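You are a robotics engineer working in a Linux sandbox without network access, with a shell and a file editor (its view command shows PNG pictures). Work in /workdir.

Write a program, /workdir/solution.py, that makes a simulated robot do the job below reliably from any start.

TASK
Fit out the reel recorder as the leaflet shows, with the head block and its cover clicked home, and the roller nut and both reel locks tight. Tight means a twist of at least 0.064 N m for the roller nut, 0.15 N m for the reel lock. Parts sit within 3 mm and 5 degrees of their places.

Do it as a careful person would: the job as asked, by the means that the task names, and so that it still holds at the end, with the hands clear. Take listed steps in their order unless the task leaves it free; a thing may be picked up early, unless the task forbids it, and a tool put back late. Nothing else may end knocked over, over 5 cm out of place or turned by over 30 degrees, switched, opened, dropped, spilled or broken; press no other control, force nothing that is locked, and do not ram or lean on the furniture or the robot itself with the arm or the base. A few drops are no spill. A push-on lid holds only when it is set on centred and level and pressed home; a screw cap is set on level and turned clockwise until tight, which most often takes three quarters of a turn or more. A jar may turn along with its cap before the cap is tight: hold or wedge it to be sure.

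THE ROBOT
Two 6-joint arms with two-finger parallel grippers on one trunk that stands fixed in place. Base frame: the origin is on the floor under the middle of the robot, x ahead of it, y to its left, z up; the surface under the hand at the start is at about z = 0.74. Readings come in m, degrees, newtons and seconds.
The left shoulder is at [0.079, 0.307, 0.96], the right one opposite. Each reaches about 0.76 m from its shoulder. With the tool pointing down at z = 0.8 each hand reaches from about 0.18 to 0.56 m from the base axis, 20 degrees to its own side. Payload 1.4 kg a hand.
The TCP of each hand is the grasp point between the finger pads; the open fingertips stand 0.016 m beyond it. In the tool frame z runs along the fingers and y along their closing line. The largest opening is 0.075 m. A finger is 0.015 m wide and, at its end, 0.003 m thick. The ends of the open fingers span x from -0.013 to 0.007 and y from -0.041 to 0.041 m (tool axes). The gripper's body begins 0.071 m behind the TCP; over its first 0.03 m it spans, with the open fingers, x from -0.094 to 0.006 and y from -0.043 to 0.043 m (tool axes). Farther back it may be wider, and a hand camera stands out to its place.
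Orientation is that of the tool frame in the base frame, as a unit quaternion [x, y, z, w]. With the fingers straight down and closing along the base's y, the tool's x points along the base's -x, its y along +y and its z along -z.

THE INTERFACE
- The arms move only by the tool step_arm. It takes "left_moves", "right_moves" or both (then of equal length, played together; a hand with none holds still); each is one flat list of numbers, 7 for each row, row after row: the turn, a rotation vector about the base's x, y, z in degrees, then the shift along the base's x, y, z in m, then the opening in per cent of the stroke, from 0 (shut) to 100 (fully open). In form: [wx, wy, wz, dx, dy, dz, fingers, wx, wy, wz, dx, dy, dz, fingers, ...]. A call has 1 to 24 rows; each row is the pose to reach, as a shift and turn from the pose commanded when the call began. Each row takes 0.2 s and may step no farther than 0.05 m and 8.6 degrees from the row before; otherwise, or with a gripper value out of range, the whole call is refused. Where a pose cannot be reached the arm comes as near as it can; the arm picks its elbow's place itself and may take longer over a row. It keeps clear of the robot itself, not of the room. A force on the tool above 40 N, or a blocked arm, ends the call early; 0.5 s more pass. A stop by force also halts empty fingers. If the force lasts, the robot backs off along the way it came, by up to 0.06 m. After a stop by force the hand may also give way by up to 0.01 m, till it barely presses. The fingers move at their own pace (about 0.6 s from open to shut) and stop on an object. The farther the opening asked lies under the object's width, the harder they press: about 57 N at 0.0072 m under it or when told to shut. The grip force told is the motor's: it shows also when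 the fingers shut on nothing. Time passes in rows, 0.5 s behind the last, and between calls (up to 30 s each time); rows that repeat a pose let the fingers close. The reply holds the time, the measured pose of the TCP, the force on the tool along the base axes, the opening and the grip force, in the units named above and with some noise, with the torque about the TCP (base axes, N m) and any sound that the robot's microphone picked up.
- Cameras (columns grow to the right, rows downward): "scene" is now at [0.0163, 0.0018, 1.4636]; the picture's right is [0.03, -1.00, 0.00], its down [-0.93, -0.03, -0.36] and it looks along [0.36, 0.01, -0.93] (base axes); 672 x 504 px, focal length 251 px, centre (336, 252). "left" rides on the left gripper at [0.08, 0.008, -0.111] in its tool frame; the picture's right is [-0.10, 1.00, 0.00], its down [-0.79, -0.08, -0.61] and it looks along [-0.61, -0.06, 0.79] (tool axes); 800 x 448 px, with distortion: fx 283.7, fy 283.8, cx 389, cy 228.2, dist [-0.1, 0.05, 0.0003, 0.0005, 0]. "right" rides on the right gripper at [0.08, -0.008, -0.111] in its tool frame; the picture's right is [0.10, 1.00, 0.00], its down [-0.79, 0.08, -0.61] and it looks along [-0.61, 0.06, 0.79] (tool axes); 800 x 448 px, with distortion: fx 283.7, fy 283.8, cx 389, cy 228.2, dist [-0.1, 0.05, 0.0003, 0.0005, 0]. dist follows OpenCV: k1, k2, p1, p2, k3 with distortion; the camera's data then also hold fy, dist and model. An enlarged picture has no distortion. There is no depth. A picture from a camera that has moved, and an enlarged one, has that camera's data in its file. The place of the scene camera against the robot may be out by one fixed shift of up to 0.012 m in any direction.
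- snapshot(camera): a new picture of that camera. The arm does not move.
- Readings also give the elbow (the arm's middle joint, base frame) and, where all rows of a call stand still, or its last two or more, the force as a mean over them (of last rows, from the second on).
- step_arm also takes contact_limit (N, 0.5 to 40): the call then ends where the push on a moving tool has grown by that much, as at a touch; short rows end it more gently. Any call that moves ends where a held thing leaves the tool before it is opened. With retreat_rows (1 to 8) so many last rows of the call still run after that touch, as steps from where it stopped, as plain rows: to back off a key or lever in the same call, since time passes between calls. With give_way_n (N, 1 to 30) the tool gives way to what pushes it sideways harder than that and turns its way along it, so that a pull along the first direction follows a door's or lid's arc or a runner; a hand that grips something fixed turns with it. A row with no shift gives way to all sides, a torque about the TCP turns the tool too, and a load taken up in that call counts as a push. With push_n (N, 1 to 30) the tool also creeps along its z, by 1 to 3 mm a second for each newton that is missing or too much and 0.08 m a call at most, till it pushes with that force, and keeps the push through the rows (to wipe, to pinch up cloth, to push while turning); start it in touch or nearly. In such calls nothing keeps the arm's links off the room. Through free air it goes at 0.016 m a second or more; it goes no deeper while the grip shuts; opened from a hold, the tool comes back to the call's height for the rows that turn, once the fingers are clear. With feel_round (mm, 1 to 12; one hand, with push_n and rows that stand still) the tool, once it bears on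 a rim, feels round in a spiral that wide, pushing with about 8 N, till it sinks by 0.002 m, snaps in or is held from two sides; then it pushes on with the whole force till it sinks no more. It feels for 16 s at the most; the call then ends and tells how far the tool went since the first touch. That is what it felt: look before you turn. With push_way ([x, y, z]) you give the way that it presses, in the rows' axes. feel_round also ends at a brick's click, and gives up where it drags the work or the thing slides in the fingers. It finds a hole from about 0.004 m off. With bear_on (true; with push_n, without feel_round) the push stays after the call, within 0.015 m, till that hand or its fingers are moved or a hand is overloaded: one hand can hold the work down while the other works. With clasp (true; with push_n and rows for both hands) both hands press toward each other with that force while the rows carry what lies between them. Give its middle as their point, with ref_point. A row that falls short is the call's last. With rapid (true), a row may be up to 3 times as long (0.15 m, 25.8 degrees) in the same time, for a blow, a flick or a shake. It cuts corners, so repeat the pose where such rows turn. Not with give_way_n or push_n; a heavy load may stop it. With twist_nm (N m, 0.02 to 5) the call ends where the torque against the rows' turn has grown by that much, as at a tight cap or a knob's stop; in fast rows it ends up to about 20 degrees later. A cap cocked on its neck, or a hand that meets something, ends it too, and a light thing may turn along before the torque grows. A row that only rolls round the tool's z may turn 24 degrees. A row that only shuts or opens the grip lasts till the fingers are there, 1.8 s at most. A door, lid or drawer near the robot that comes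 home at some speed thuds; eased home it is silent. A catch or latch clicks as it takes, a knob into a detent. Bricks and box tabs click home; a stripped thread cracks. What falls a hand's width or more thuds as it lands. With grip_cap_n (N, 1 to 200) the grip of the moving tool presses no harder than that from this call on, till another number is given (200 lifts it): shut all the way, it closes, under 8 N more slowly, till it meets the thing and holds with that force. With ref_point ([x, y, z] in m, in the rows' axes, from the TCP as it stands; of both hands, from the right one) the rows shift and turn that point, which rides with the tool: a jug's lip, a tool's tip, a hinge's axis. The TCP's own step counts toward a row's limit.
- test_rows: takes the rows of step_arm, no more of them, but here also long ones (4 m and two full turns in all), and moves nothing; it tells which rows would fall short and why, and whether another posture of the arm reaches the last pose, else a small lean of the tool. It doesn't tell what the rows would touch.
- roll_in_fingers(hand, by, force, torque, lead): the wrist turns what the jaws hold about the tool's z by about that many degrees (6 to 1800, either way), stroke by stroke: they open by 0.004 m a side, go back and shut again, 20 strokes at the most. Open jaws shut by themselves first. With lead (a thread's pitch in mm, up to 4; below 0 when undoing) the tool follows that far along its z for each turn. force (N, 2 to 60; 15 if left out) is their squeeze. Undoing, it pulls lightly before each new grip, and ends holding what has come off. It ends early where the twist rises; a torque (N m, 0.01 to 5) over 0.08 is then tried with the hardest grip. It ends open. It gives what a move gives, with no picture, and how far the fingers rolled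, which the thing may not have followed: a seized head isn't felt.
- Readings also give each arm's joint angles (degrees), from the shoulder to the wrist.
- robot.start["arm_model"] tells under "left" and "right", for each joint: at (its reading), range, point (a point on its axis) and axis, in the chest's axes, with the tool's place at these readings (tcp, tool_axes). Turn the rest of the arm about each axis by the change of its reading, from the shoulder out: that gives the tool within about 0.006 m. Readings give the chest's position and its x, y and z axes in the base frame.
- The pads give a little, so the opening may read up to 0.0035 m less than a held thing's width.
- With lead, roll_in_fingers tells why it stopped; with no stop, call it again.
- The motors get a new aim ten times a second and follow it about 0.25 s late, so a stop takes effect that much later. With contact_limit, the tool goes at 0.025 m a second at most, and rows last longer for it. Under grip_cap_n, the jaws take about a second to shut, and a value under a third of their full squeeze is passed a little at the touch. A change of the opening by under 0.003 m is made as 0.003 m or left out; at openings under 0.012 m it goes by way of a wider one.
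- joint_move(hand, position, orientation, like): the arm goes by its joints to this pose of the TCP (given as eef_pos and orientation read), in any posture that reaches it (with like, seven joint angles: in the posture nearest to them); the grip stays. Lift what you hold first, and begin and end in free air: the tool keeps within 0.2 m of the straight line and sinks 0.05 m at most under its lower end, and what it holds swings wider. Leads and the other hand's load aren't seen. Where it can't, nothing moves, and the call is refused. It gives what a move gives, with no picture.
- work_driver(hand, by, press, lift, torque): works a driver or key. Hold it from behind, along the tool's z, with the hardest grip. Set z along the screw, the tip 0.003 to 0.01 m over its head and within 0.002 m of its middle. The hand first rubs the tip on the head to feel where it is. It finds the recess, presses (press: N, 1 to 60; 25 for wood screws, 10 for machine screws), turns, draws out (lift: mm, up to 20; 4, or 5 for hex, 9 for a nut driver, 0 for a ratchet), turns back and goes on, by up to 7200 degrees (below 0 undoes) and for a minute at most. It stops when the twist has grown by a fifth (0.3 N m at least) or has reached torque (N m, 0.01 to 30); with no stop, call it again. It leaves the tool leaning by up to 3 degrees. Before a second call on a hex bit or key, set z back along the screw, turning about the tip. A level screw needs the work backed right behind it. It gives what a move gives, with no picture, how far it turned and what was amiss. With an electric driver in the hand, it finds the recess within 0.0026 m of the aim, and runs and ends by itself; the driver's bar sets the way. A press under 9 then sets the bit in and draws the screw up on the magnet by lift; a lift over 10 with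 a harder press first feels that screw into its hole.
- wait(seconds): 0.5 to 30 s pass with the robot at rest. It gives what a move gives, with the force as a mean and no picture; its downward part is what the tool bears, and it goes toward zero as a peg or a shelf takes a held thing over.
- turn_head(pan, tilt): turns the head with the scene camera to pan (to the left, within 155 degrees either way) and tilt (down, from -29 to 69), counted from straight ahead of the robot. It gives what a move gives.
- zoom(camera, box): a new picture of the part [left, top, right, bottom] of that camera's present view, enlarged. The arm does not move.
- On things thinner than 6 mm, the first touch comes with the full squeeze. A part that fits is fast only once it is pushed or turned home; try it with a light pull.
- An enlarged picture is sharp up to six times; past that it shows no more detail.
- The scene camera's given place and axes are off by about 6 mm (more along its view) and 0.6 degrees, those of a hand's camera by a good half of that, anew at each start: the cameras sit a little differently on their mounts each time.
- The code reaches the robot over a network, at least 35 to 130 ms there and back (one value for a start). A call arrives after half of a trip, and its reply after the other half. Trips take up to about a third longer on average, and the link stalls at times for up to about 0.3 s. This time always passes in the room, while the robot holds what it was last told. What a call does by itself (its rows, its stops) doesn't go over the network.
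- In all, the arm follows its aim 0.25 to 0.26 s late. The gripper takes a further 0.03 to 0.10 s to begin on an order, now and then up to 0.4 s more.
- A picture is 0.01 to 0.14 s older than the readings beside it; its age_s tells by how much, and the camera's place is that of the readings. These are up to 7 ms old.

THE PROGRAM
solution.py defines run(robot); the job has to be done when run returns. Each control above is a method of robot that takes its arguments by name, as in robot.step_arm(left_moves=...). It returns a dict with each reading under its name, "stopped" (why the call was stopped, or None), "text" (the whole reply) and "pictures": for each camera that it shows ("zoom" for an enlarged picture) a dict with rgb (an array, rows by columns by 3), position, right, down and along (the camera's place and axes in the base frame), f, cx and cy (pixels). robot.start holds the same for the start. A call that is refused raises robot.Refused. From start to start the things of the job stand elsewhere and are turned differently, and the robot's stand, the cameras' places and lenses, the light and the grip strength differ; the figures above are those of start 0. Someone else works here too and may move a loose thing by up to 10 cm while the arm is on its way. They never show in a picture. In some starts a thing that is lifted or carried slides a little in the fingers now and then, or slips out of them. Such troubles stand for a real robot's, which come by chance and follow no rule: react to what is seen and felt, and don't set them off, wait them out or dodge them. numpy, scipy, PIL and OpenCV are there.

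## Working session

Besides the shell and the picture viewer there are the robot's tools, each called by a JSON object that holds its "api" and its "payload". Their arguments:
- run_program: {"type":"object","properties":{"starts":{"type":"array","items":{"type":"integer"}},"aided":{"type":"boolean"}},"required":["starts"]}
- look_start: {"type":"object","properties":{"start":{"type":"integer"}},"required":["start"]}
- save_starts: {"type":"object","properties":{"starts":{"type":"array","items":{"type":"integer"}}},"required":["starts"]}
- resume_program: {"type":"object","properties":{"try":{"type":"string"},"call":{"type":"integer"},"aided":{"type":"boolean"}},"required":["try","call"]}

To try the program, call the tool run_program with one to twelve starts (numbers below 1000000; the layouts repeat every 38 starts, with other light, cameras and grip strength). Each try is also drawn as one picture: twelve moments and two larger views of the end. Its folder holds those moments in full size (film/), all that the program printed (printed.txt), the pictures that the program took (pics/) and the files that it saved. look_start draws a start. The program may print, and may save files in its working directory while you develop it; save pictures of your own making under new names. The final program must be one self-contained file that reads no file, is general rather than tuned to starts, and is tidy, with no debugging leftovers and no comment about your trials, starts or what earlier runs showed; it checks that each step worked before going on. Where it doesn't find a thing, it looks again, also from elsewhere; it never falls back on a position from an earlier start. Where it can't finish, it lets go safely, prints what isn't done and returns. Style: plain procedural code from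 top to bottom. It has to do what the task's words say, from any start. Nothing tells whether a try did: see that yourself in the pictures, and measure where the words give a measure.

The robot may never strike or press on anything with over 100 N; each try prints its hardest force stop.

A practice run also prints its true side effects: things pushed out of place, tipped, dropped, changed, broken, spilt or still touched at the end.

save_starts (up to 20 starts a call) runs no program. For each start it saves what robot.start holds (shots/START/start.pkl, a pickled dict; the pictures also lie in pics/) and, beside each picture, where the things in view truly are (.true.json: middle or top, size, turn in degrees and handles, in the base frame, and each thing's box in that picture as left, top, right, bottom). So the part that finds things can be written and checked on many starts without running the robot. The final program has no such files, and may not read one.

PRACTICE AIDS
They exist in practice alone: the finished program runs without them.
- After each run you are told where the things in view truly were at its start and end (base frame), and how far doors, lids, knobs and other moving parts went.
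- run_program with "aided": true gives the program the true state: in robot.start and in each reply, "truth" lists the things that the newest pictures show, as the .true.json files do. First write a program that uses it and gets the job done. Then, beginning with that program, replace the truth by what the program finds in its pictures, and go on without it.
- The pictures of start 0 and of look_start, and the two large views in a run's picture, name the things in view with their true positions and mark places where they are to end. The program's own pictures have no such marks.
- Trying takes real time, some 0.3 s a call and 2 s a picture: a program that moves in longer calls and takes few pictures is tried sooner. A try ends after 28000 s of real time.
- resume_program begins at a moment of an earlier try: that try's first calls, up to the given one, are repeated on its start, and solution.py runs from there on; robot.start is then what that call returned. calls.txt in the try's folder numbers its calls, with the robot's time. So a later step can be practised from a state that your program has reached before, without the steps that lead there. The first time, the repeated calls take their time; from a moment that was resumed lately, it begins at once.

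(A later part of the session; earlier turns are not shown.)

View /workdir/tmp/m.png

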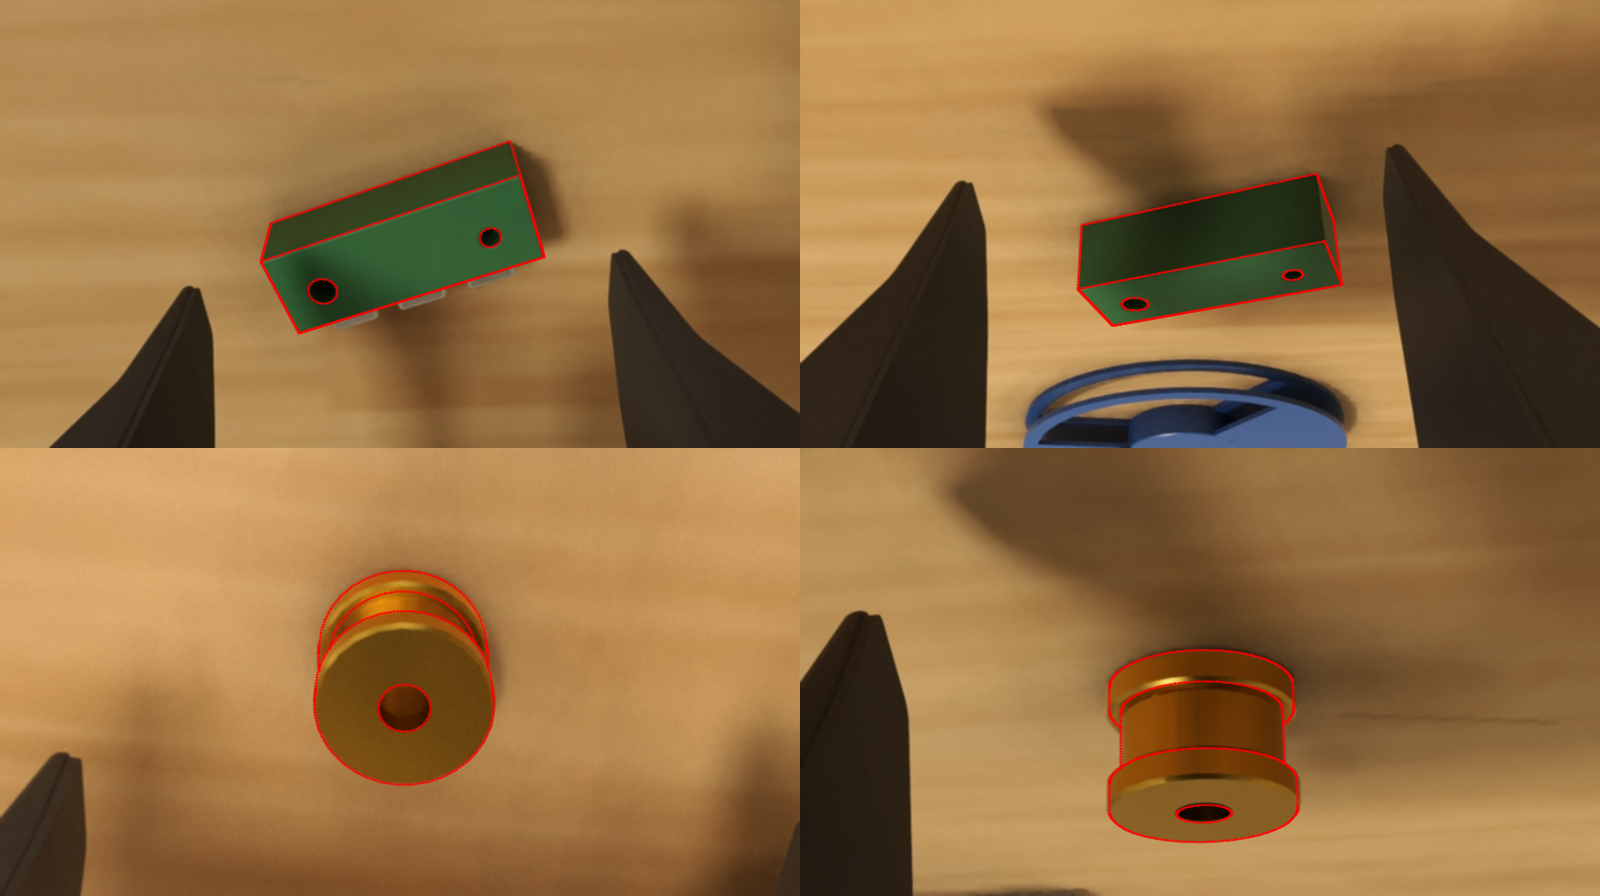

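```bash
cd /workdir && ls -la . src tmp runs && cat build.py dev.py && cat src/*.py
```

```text
.:
total 88
drwxr-xr-x  9 agent agent  4096 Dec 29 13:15 .
drwxr-xr-x 22 root  root   4096 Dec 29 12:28 ..
drwxr-xr-x  2 agent agent  4096 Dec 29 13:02 __pycache__
-rw-r--r--  1 agent agent   196 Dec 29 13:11 build.py
-rw-r--r--  1 agent agent 14568 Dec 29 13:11 core.py
-rw-r--r--  1 agent agent  1389 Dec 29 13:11 dev.py
-rw-r--r--  1 agent agent  1419 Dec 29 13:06 kin0.py
-rw-r--r--  1 agent agent  2247 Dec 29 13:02 lib0.py
-rw-r--r--  1 agent agent   922 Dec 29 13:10 mont.py
-rw-r--r--  1 agent agent  1687 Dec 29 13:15 pfit.py
drwxr-xr-x  2 agent agent  4096 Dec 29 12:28 pics
drwxr-xr-x  9 agent agent  4096 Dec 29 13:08 runs
drwxr-xr-x 22 agent agent  4096 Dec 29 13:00 shots
-rw-r--r--  1 agent agent  2257 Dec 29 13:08 solution.py
drwxr-xr-x  2 agent agent  4096 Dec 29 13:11 src
drwxr-xr-x  3 agent agent  4096 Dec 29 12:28 start0
drwxr-xr-x  2 agent agent  4096 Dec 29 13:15 tmp
-rw-r--r--  1 agent agent  1717 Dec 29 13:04 vis0.py

runs:
total 36
drwxr-xr-x 9 agent agent 4096 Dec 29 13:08 .
drwxr-xr-x 9 agent agent 4096 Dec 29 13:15 ..
drwxr-xr-x 4 agent agent 4096 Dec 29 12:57 001_start0
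drwxr-xr-x 4 agent agent 4096 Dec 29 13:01 003_start0
drwxr-xr-x 4 agent agent 4096 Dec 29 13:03 004_start0
drwxr-xr-x 4 agent agent 4096 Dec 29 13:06 005_start0
drwxr-xr-x 4 agent agent 4096 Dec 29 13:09 006_start0
drwxr-xr-x 4 agent agent 4096 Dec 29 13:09 006_start3
drwxr-xr-x 4 agent agent 4096 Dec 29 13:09 006_start9

src:
total 28
drwxr-xr-x 2 agent agent 4096 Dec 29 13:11 .
drwxr-xr-x 9 agent agent 4096 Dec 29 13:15 ..
-rw-r--r-- 1 agent agent 1700 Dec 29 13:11 a_geometry.py
-rw-r--r-- 1 agent agent 3345 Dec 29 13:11 b_shapes.py
-rw-r--r-- 1 agent agent 9523 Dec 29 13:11 c_vision.py

tmp:
total 7244
drwxr-xr-x 2 agent agent    4096 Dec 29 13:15 .
drwxr-xr-x 9 agent agent    4096 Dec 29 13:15 ..
-rw-r--r-- 1 agent agent     627 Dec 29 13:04 a.py
-rw-r--r-- 1 agent agent     697 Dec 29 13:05 ba.pkl
-rw-r--r-- 1 agent agent    5767 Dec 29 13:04 ba.py
-rw-r--r-- 1 agent agent    1449 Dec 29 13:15 blk.py
-rw-r--r-- 1 agent agent    1292 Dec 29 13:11 cal.py
-rw-r--r-- 1 agent agent  143509 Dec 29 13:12 cal_6_0.pkl
-rw-r--r-- 1 agent agent  136607 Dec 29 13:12 cal_6_3.pkl
-rw-r--r-- 1 agent agent  129544 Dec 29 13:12 cal_6_9.pkl
-rw-r--r-- 1 agent agent    2914 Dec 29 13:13 fing.py
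-rw-r--r-- 1 agent agent    1586 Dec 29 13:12 fitk.py
-rw-r--r-- 1 agent agent     595 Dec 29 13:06 j.py
-rw-r--r-- 1 agent agent 1117282 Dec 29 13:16 m.png
-rw-r--r-- 1 agent agent 2240979 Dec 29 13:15 m1.png
-rw-r--r-- 1 agent agent    2248 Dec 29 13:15 parts.py
-rw-r--r-- 1 agent agent     278 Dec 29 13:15 pose_11.pkl
-rw-r--r-- 1 agent agent     278 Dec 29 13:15 pose_17.pkl
-rw-r--r-- 1 agent agent     278 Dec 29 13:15 pose_3.pkl
-rw-r--r-- 1 agent agent     278 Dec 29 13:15 pose_45.pkl
-rw-r--r-- 1 agent agent     278 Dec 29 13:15 pose_49.pkl
-rw-r--r-- 1 agent agent     278 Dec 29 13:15 pose_53.pkl
-rw-r--r-- 1 agent agent     278 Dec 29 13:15 pose_59.pkl
-rw-r--r-- 1 agent agent     278 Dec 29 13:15 pose_6.pkl
-rw-r--r-- 1 agent agent    1866 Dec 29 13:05 prof.py
-rw-r--r-- 1 agent agent     835 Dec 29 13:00 sheet.py
-rw-r--r-- 1 agent agent 1745808 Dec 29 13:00 sheet0.png
-rw-r--r-- 1 agent agent 1796489 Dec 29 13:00 sheet1.png
import glob,sys
src=''.join(open(f).read() for f in sorted(glob.glob('/workdir/src/*.py')))
open('/workdir/core.py','w').write(src)
if len(sys.argv)>1: open('/workdir/solution.py','w').write(src)
import sys,glob,json,pickle,time
sys.path.insert(0,'/workdir')
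from core import *
np.set_printoptions(precision=2,suppress=True,linewidth=200)
def rundir(run):
    a=str(run).split('_'); return sorted(glob.glob(f'/workdir/runs/{int(a[0]):03d}_start'+(a[1] if len(a)>1 else '*')))[0]
def loadf(f):
    c=json.load(open(f[:-4]+'.json')); c['rgb']=cv2.imread(f)[:,:,::-1].copy(); v=prepare(c); v.raw=c['rgb']; v.file=f; return v
def load(run,n): return loadf(glob.glob(f'{rundir(run)}/pics/{n:03d}_*.png')[0])
def draw(view,shape,pose,blockers=(),im=None,col=(255,0,0),sp=3):
    im=np.clip(view.rgb,0,255).astype('u1') if im is None else im
    e=outline(view,shape,pose,blockers,sp)
    for u,n in zip(e.spots,e.normals): cv2.circle(im,(int(u[0]*16),int(u[1]*16)),10,col,-1,cv2.LINE_AA,4)
    return im
def sheet(ims,cols=2,out='/workdir/tmp/m.png',w=None):
    if w: ims=[cv2.resize(i,(w,int(i.shape[0]*w/i.shape[1])),interpolation=cv2.INTER_AREA) for i in ims]
    h=max(i.shape[0] for i in ims); W=max(i.shape[1] for i in ims); S=np.zeros((h*((len(ims)+cols-1)//cols),W*cols,3),'u1')
    for j,i in enumerate(ims): S[(j//cols)*h:(j//cols)*h+i.shape[0],(j%cols)*W:(j%cols)*W+i.shape[1]]=i
    cv2.imwrite(out,S[:,:,::-1])
def tw(M):
    t=to_twist(M); return np.r_[t[:3]*1000,t[3:]/DEG]
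def readpose(r,h): return frame(Rotation.from_quat(r[h+'_orientation']).as_matrix(),r[h+'_eef_pos'])
import math
from types import SimpleNamespace

import cv2
import numpy as np
from scipy.ndimage import map_coordinates
from scipy.optimize import least_squares
from scipy.spatial import ConvexHull
from scipy.spatial.transform import Rotation

MM = 0.001
DEG = math.pi / 180
HANDS = ("left", "right")
inv = np.linalg.inv
norm = np.linalg.norm


# ---------------------------------------------------------------- poses (4 x 4)

def frame(rotation=None, place=None):
    pose = np.eye(4)
    if rotation is not None:
        pose[:3, :3] = rotation
    if place is not None:
        pose[:3, 3] = place
    return pose


def shift(x, y, z):
    return frame(place=[x, y, z])


def turn(axis, angle):
    return frame(Rotation.from_euler(axis, angle).as_matrix())


def apply(pose, points):
    return np.asarray(points) @ pose[:3, :3].T + pose[:3, 3]


def from_twist(twist):
    return frame(Rotation.from_rotvec(twist[3:]).as_matrix(), twist[:3])


def to_twist(pose):
    return np.r_[pose[:3, 3], Rotation.from_matrix(pose[:3, :3]).as_rotvec()]


def gap(start, end):
    """The shift and the turn, in base axes, that lead from one pose to another."""
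    spin = Rotation.from_matrix(end[:3, :3] @ start[:3, :3].T).as_rotvec()
    return np.r_[end[:3, 3] - start[:3, 3], spin]


def moved(pose, step):
    return frame(Rotation.from_rotvec(step[3:]).as_matrix() @ pose[:3, :3], pose[:3, 3] + step[:3])


def heading(pose):
    return math.atan2(pose[1, 0], pose[0, 0])


def lean(pose):
    return math.acos(min(1.0, pose[2, 2]))


def wrap(angle, period=2 * math.pi):
    return (angle + period / 2) % period - period / 2


def upright(x, y, z, yaw=0.0):
    return shift(x, y, z) @ turn("z", yaw)


# ---------------------------------------------------------------- shapes (given in mm)
# A shape is a list of convex solids and flat loops.  "dark" is +1 where an outline is darker
# inside than outside, -1 where it is lighter, 0 where any change of colour will do, and None
# for a solid that only hides other things.

def circle(x, y, radius, z, count=36, first=0.0, last=360.0):
    angles = np.linspace(first, last, count, endpoint=last - first < 360) * DEG
    return np.c_[x + radius * np.cos(angles), y + radius * np.sin(angles), np.full(count, z)]


def rectangle(x, y, half_x, half_y, z):
    return np.array([[x + a * half_x, y + b * half_y, z] for a, b in ((-1, -1), (1, -1), (1, 1), (-1, 1))], float)


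def solid(corners, dark=0):
    points = np.vstack(corners) * MM
    planes = np.unique(ConvexHull(points).equations.round(7), axis=0)
    return SimpleNamespace(points=points, planes=planes, dark=dark, closed=True)


def loop(points, dark=0, closed=True):
    """An edge on a face that looks up; its inside lies to the left of its run."""
    return SimpleNamespace(points=np.array(points, float) * MM, planes=None, dark=dark, closed=closed)


def drum(x, y, profile, dark=0, count=36):
    return solid([circle(x, y, radius, z, count) for radius, z in profile], dark)


def slab(x, y, half_x, half_y, bottom, top, dark=0, bevel=0.0):
    corners = [rectangle(x, y, half_x, half_y, bottom), rectangle(x, y, half_x, half_y, top - bevel)]
    return solid(corners + [rectangle(x, y, half_x - bevel, half_y - bevel, top)], dark)


def placed(shape, pose, hidden=False):
    """The shape in another frame; if hidden, only what it covers up."""
    result = []
    for piece in shape:
        if piece.planes is None and hidden:
            continue
        planes = None if piece.planes is None else piece.planes @ inv(pose)
        result.append(SimpleNamespace(points=apply(pose, piece.points), planes=planes,
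                                      dark=None if hidden else piece.dark, closed=piece.closed))
    return result


def post(x, y, radius, bottom, top):
    return drum(x, y, [(radius + 0.3, bottom), (radius + 0.3, top)], None, 10)


DECK_HEIGHT = 0.070
DECK = [
    loop([(141, -104, 0), (141, 104, 0)], -1, False), loop([(-141, 104, 0), (-141, -104, 0)], -1, False),
    loop([(135, 110, 0), (-135, 110, 0)], -1, False), loop([(-135, -110, 0), (135, -110, 0)], -1, False),
    slab(-28, -66, 36, 17, 0, 6, 1, 1), post(-48, -66, 3, 6, 18), post(-8, -66, 2, 6, 18),
    post(61, -74, 3, 4, 27), post(61, -54, 3.5, 0, 17),
    *(drum(x, 43, [(25.9, 0), (25.9, 5), (24.9, 6)], 1) for x in (-77, 77)),
    *(post(x, 43, 4, 6, 31) for x in (-77, 77)),
    *(drum(x, y, [(7.5, 0), (7.5, 3), (6.5, 4)], 1, 24) for x, y in ((-117, -62), (117, -62), (61, -74))),
    *(post(x, -62, 3, 4, 24) for x in (-117, 117)),
]


def hand_shape(opening):
    """Fingers and gripper body in the tool frame, a little enlarged."""
    half = opening / MM / 2
    shape = [slab(-44, 0, 56, 52, -130, -66, None)]
    for side in (-1, 1):
        for low, high in (((17, -8, 4), (-8, -28, 9)), ((-8, -28, 9), (-70, -92, 32))):
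            corners = [(x, side * (half + y), z) for z, back, thick in (low, high)
                       for x in (8, back) for y in (-0.7, thick)]
            shape.append(solid([corners], None))
    return shape


# ---------------------------------------------------------------- pictures

def prepare(picture):
    """A picture with its camera's pose and its colours on a scale that light does not change."""
    axes = np.array([picture["right"], picture["down"], picture["along"]], float).T
    rgb = np.asarray(picture["rgb"], np.float32)
    return SimpleNamespace(
        pose=frame(Rotation.from_matrix(axes).as_matrix(), picture["position"]),
        focal=np.array([picture["f"], picture.get("fy", picture["f"])]),
        centre=np.array([picture["cx"], picture["cy"]]) - 0.5, dist=picture.get("dist"),
        size=np.array(rgb.shape[1::-1]), rgb=cv2.GaussianBlur(rgb, (0, 0), 0.8))


def pixels(view, points):
    """Where points, given in the camera's frame, show in the picture."""
    flat = points[..., :2] / np.maximum(points[..., 2:], 0.005)
    if view.dist is not None:
        k1, k2, p1, p2 = view.dist[:4]
        x, y = flat[..., 0], flat[..., 1]
        r2 = x * x + y * y
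        scale = 1 + k1 * r2 + k2 * r2 * r2
        flat = np.stack([x * scale + 2 * p1 * x * y + p2 * (r2 + 2 * x * x),
                         y * scale + p1 * (r2 + 2 * y * y) + 2 * p2 * x * y], -1)
    return flat * view.focal + view.centre


def colours_at(image, spots):
    spots = np.asarray(spots, np.float32)
    return cv2.remap(image, spots[..., 0], spots[..., 1], cv2.INTER_LINEAR, borderMode=cv2.BORDER_REPLICATE)


def covered(points, eye, shape):
    """Which points lie behind a solid of the shape, seen from the eye."""
    hidden = np.zeros(len(points), bool)
    rays = points - eye
    reach = 1 - 0.6 * MM / norm(rays, axis=1)
    for piece in shape:
        if piece.planes is None:
            continue
        rate = rays @ piece.planes[:, :3].T
        height = piece.planes[:, :3] @ eye + piece.planes[:, 3] + 0.1 * MM
        crossing = -height / np.where(np.abs(rate) < 1e-12, 1e-12, rate)
        enters = np.where(rate < 0, crossing, 0).max(1)
        leaves = np.where(rate >= 0, crossing, 9).min(1)
        hidden |= enters < np.minimum(leaves, reach)
    return hidden


def outline(view, shape, pose, blockers=(), spacing=4.0):
    """Points on the visible edges of a shape, with their pixels and outward normals.

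    The pose leads from the shape's frame to the camera's; blockers are in the camera's frame.
    """
    eye = inv(pose)[:3, 3]
    starts, ends, dark = [], [], []
    for piece in shape:
        seen = apply(pose, piece.points)
        if piece.dark is None or seen[:, 2].max() < 0.03:
            continue
        ring = piece.points
        if piece.planes is not None:
            if seen[:, 2].min() < 0.01:
                continue
            flat = (seen[:, :2] / seen[:, 2:] * 1000).astype(np.float32)
            ring = ring[cv2.convexHull(flat, clockwise=True, returnPoints=False).ravel()]
        count = len(ring) - (not piece.closed)
        starts.append(ring[:count])
        ends.append(np.roll(ring, -1, 0)[:count])
        dark.append(np.full(count, piece.dark))
    if not starts:
        return SimpleNamespace(points=np.zeros((0, 3)), spots=np.zeros((0, 2)), normals=np.zeros((0, 2)), dark=np.zeros(0))
    starts, ends, dark = np.vstack(starts), np.vstack(ends), np.concatenate(dark)
    depth = np.maximum(norm((starts + ends) / 2 - eye, axis=1), 0.08)
    total = np.r_[0, np.cumsum(norm(ends - starts, axis=1) * view.focal[0] / depth)]
    marks = np.arange(spacing / 2, total[-1], spacing)
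    index = np.searchsorted(total, marks) - 1
    runs = (ends - starts)[index]
    points = starts[index] + runs * ((marks - total[index]) / np.diff(total)[index])[:, None]
    seen = apply(pose, points)
    spots = pixels(view, seen)
    along = pixels(view, apply(pose, points + runs * 0.001)) - spots
    normals = np.c_[-along[:, 1], along[:, 0]] / (norm(along, axis=1)[:, None] + 1e-12)
    keep = (seen[:, 2] > 0.03) & (spots > 3).all(1) & (spots < view.size - 4).all(1)
    keep[keep] = ~covered(points[keep], eye, shape) & ~covered(seen[keep], np.zeros(3), blockers)
    return SimpleNamespace(points=points[keep], spots=spots[keep], normals=normals[keep], dark=dark[index][keep])


def edge_strength(inner, outer, dark):
    """How much two colours differ, in the sense that is expected."""
    change = (outer - inner) / ((outer + inner) / 2 + 25)
    level = (outer.min(-1) - inner.min(-1)) / ((outer.min(-1) + inner.min(-1)) / 2 + 25)
    tint = change - change.mean(-1, keepdims=True)
    either = np.sqrt((change ** 2).mean(-1) + 3 * (tint ** 2).mean(-1))
    return np.where(dark == 0, either, level * dark)


def find_edges(view, edge, reach):
    """For each outline point: the offset along its normal to the best edge, and its strength."""
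    steps = np.arange(-math.ceil(reach) - 2, math.ceil(reach) + 2.1, 0.5)
    lines = edge.spots[:, None] + edge.normals[:, None] * steps[None, :, None]
    sideways = edge.normals[:, None, ::-1] * [1, -1]
    profile = sum(colours_at(view.rgb, lines + k * sideways) for k in (-1, 0, 1)) / 3
    inner, outer, steps = profile[:, :-4], profile[:, 4:], steps[2:-2]
    strength = edge_strength(inner, outer, edge.dark[:, None])
    slope = np.where(edge.dark[:, None] == 0, norm(outer - inner, axis=2), (outer.min(2) - inner.min(2)) * edge.dark[:, None])
    peak = (slope[:, 1:-1] >= slope[:, :-2]) & (slope[:, 1:-1] > slope[:, 2:])
    merit = np.tanh(strength[:, 1:-1] / 0.25) * np.exp(-0.7 * (steps[1:-1] / reach) ** 2) * peak
    best = merit.argmax(1) + 1
    rows = np.arange(len(best))
    before, here, after = (slope[rows, best + k] for k in (-1, 0, 1))
    fine = np.clip(0.5 * (before - after) / np.minimum(before - 2 * here + after, -1e-6), -1, 1)
    return steps[best] + 0.5 * fine, np.where(merit.max(1) > 0, strength[rows, best], 0)


def refine(views, shape, pose, spread, blockers=(), reaches=(6, 4, 2.5, 1.5, 1.0), prior=None):
    """Fits a shape's pose in the camera's frame to the edges in views taken from one place.

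    Spread is how far (shift, turn; in the shape's axes) it may lie from the prior; reaches are
    the search lengths in thousandths of a radian times four, about one plain pixel each.
    """
    prior = pose if prior is None else prior
    nudges = [from_twist(1e-5 * unit) for unit in np.eye(6)]
    share = count = 0
    information = np.diag(1 / np.square(spread))
    for reach in reaches:
        found = []
        for view in views:
            edge = outline(view, shape, pose, blockers)
            if len(edge.points):
                span = max(1.5, reach * view.focal[0] / 284)
                offsets, strength = find_edges(view, edge, span)
                goals = edge.spots + edge.normals * offsets[:, None]
                found.append((view, edge, goals, np.tanh(strength / 0.15) * (strength > 0.04), span))
        if not found:
            return SimpleNamespace(pose=pose, share=0.0, count=0, doubt=np.array(spread))
        for _ in range(4):
            information = np.diag(1 / np.square(spread))
            pull = -information @ to_twist(inv(prior) @ pose)
            good = count = 0
            for view, edge, goals, trust, span in found:
                misses = [((goals - pixels(view, apply(pose @ nudge, edge.points))) * edge.normals).sum(1)
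                          for nudge in [np.eye(4)] + nudges]
                slopes = (misses[0][:, None] - np.array(misses[1:]).T) / 1e-5
                width = max(0.6, span / 3)
                weights = trust / (1 + (misses[0] / width) ** 2) ** 2 / (2 * width) ** 2
                information = information + slopes.T @ (slopes * weights[:, None])
                pull = pull + slopes.T @ (weights * misses[0])
                good += ((np.abs(misses[0]) < 0.8 + view.focal[0] / 1200) & (trust > 0)).sum()
                count += len(trust)
            pose = pose @ from_twist(np.linalg.solve(information, pull))
        share = good / count
    return SimpleNamespace(pose=pose, share=share, count=count, doubt=np.sqrt(np.diag(inv(information))))


def scan(view, shape, pose, reach, step, yaws=(0.0,), blockers=(), keep=3):
    """Slides and turns a shape in its own plane; gives the poses whose outline fits best."""
    ticks = np.arange(-reach, reach + step / 2, step)
    grid = np.stack([*np.meshgrid(ticks, ticks), np.zeros((len(ticks),) * 2)], -1).reshape(-1, 3)
    half = max(1.0, 0.7 * step * view.focal[0] / norm(pose[:3, 3]))
    smooth = cv2.GaussianBlur(view.rgb, (0, 0), 0.6 * half)
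    results = []
    for yaw in yaws:
        turned = pose @ turn("z", yaw)
        edge = outline(view, shape, turned, blockers, 2.0)
        if len(edge.points) < 8:
            continue
        pick = np.linspace(0, len(edge.points) - 1, min(120, len(edge.points))).astype(int)
        spots = pixels(view, apply(turned, edge.points[pick])[None] + (grid @ pose[:3, :3].T)[:, None])
        reach_out = edge.normals[pick] * half
        strength = edge_strength(colours_at(smooth, spots - reach_out), colours_at(smooth, spots + reach_out), edge.dark[pick])
        inside = (spots > 0).all(2) & (spots < view.size).all(2)
        score = (np.tanh(strength / 0.3) * inside).mean(1).reshape(len(ticks), -1).astype(np.float32)
        peaks = np.flatnonzero(score >= cv2.dilate(score, np.ones((5, 5), np.uint8)))
        for index in peaks[np.argsort(-score.ravel()[peaks])[:keep]]:
            results.append((score.ravel()[index], pose @ shift(*grid[index]) @ turn("z", yaw)))
    results.sort(key=lambda result: -result[0])
    return [result[1] for result in results[:keep]]
```

```bash
cd /workdir && cat kin0.py lib0.py solution.py mont.py && nproc && free -g
```

```text
import numpy as np
from scipy.spatial.transform import Rotation as Rot
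class Kin:
    def __init__(s,start,h):
        m=start['arm_model'][h]; idx=[0,1,3,4,5,6]
        A=np.array(start['chest axes']).T; o=np.array(start['chest position']); A=np.eye(3); o=np.array([0,0,0.96])
        s.q0=np.radians(np.array(m['at'])[idx]); s.pt=np.array(m['point'])[idx]@A.T+o; s.ax=np.array(m['axis'])[idx]@A.T
        s.ax/=np.linalg.norm(s.ax,axis=1)[:,None]
        s.lim=np.radians(np.array(m['range'])[idx])
        s.M0=np.eye(4); s.M0[:3,:3]=Rot.from_matrix(A@np.array(m['tool_axes']).T).as_matrix(); s.M0[:3,3]=A@m['tcp']+o
    def fk(s,q,jac=False):
        M=np.eye(4); ax=[];pt=[]
        for a,p,d in zip(s.ax,s.pt,q-s.q0):
            ax.append(M[:3,:3]@a); pt.append(M[:3,:3]@p+M[:3,3])
            E=np.eye(4); E[:3,:3]=Rot.from_rotvec(a*d).as_matrix(); E[:3,3]=p-E[:3,:3]@p; M=M@E
        M=M@s.M0
        if not jac: return M
        ax=np.array(ax); pt=np.array(pt)
        return M,np.r_[np.cross(ax,M[:3,3]-pt).T,ax.T]
    def ik(s,G,q):
        q=np.array(q,float)
        for _ in range(50):
            M,J=s.fk(q,True); e=np.r_[G[:3,3]-M[:3,3],Rot.from_matrix(G[:3,:3]@M[:3,:3].T).as_rotvec()]
            if np.abs(e).max()<1e-6: break
            q+=np.clip(np.linalg.solve(J.T@J+1e-7*np.eye(6),J.T@e),-.3,.3)
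        return q
def rq(r,h): return np.radians(np.array(r[h+'_joint angles'])[[0,1,3,4,5,6]])
import numpy as np, pickle
from scipy.spatial.transform import Rotation as Rot
DOWN=np.diag([-1.,1,-1])
def pose(r,h): return np.array(r[h+'_eef_pos']), Rot.from_quat(r[h+'_orientation']).as_matrix()
def rz(a): return Rot.from_euler('z',a,degrees=True).as_matrix()
def ry(a): return Rot.from_euler('y',a,degrees=True).as_matrix()
def rx(a): return Rot.from_euler('x',a,degrees=True).as_matrix()
class B:
    def __init__(s,robot):
        s.robot=robot; s.r=robot.start; s.cmd={h:pose(s.r,h) for h in ('left','right')}; s.g={'left':100,'right':100}; s.log=[]
    def rec(s,tag,r):
        s.log.append((tag,{k:(v if k!='pictures' else {c:{a:b for a,b in p.items() if a!='rgb'} for c,p in v.items()}) for k,v in r.items()},dict(s.cmd)))
    def go(s,h,p,R=None,g=None,hold=0,step=0.04,**kw):
        p0,R0=s.cmd[h]
        if R is None: R=R0
        if g is not None: s.g[h]=g
        d=np.array(p)-p0; w=Rot.from_matrix(R@R0.T).as_rotvec(degrees=True)
        n=int(max(1,np.ceil(np.linalg.norm(d)/step),np.ceil(np.linalg.norm(w)/8)))
        rows=[]
        for i in range(1,n+1): rows+=[*(w*i/n),*(d*i/n),s.g[h]]
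        rows+=[*w,*d,s.g[h]]*hold
        s.r=s.robot.step_arm(**{h+'_moves':[float(x) for x in rows]},**kw)
        s.cmd[h]=(np.array(p,float),R)
        s.rec('go',s.r)
        pm,Rm=pose(s.r,h)
        print(h,'t',s.r['clock'],'cmd',np.round(p,4),'err mm',np.round((pm-p)*1000,1),'deg',np.round(Rot.from_matrix(Rm@R.T).as_rotvec(degrees=True),1),'F',s.r[h+'_ft_force'],s.r[h+'_joint angles'],s.r['stopped'],list(s.r.get('pictures',{})))
        return s.r
    def save(s): pickle.dump(s.log,open('log.pkl','wb'))
def proj(cam,P):
    d=np.array(P,float)-cam['position']; z=d@cam['along']; x=d@cam['right']/z; y=d@cam['down']/z
    if 'dist' in cam:
        k1,k2,p1,p2,k3=cam['dist']; r2=x*x+y*y; s=1+k1*r2+k2*r2*r2
        x,y=x*s+2*p1*x*y+p2*(r2+2*x*x),y*s+p1*(r2+2*y*y)+2*p2*x*y
    return np.array([cam['f']*x+cam['cx'],cam.get('fy',cam['f'])*y+cam['cy']]),z
def zoomat(robot,name,cam,P,k):
    (u,v),z=proj(cam,P); W,H=(672,504) if name=='scene' else (800,448)
    w,h=W/k/2,H/k/2
    u=min(max(u,w),W-w); v=min(max(v,h),H-h)
    return robot.zoom(camera=name,box=[int(u-w),int(v-h),int(u+w),int(v+h)])['pictures']['zoom']
import sys, os, time
sys.path.insert(0,'/workdir')
from lib0 import *
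def run(robot):
    b=B(robot); t0=time.time()
    def jm(h,p,R):
        try:
            r=robot.joint_move(hand=h,position=[float(x) for x in p],orientation=[float(x) for x in Rot.from_matrix(R).as_quat()])
        except robot.Refused as e:
            print('refused',e); return False
        b.r=r; b.cmd[h]=(np.array(p,float),R); pm,Rm=pose(r,h)
        print('jm',h,r['clock'],np.round((pm-p)*1000,1),np.round(Rot.from_matrix(Rm@R.T).as_rotvec(degrees=True),1),r['stopped'],r['text'].split('\n')[0][:80]); return True
    def snap(h):
        b.rec('wait',robot.wait(seconds=0.6))
        r=robot.snapshot(camera=h); b.rec('snap',r); return r['pictures'][h]
    rec=[t for t in robot.start['truth'] if t['name']=='reel recorder'][0]; c=np.array(rec['centre'][:2])
    rs=np.random.RandomState(1)
    if abs(rec['yaw']+8)<0.5:
        jm('right',[0.36,-0.03,0.95],DOWN)
        jm('left',[0.36,0.11,0.93],rz(-90)@ry(-45)@DOWN)
        cam=snap('left'); zoomat(robot,'left',cam,[0.36,0.01,0.965],3); zoomat(robot,'left',cam,[0.36,0.01,0.945],6)
        b.go('right',[0.36,-0.03,0.95],rz(90)@DOWN,hold=3)
        cam=snap('left'); zoomat(robot,'left',cam,[0.36,-0.03,0.965],3)
        b.go('right',[0.36,-0.03,0.95],g=0,hold=5)
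        cam=snap('left'); zoomat(robot,'left',cam,[0.36,-0.03,0.965],4)
        b.go('right',[0.3,-0.3,0.98],DOWN,hold=0)
        snap('right'); robot.zoom(camera='right',box=[290,140,490,252])
        b.go('right',[0.3,-0.3,0.98],g=100,hold=5)
        robot.zoom(camera='right',box=[290,140,490,252])
    for h,sg in (('left',1),('right',-1)):
        base=np.array([0.06,0.3*sg])
        for i in range(16):
            d=(c-base)/np.linalg.norm(c-base); az=np.degrees(np.arctan2(d[1],d[0]))
            roll=[0,-40,-80,40,80][i%5]+rs.uniform(-10,10); tilt=[0,0,20,10,35,0,15][i%7]
            if abs(roll)>60: tilt=min(tilt,10)
            p=np.r_[c-d*rs.uniform(0.03,0.09)+rs.uniform(-.03,.03,2),rs.uniform(0.875,0.91)]
            if jm(h,p,rz(az+roll)@ry(-tilt)@DOWN): snap(h)
        jm(h,[0.3,0.4*sg,0.98],DOWN)
    b.save(); pickle.dump({k:v for k,v in robot.start.items() if k!='pictures'},open('start.pkl','wb')); print('real',time.time()-t0)
import sys,glob
from PIL import Image, ImageDraw
def mont(files,out,cols=3,w=533):
    ims=[]
    for f in files:
        im=Image.open(f).convert('RGB'); im=im.resize((w,int(im.height*w/im.width)),Image.LANCZOS)
        ImageDraw.Draw(im).text((3,3),f.split('/')[-1][:-4],fill=(255,0,0)); ims.append(im)
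    h=max(i.height for i in ims); rows=(len(ims)+cols-1)//cols
    W=Image.new('RGB',(w*cols,h*rows))
    for j,im in enumerate(ims): W.paste(im,((j%cols)*w,(j//cols)*h))
    W.save(out)
if __name__=='__main__':
    a=sys.argv[1].split('_'); run=sorted(glob.glob(f'/workdir/runs/{int(a[0]):03d}_start'+(a[1] if len(a)>1 else '*')))[0]; cols=int(sys.argv[2]); w=int(sys.argv[3])
    files=[]
    for a in sys.argv[4:]:
        if a.isdigit(): files+=sorted(glob.glob(f'{run}/pics/{int(a):03d}_*.png'))
        else: files+=sorted(glob.glob(f'{run}/{a}'))
    mont(files,'/workdir/tmp/m.png',cols,w); print(len(files))
2
               total        used        free      shared  buff/cache   available
Mem:               3           0           3           0           0           3
Swap:              0           0           0
```

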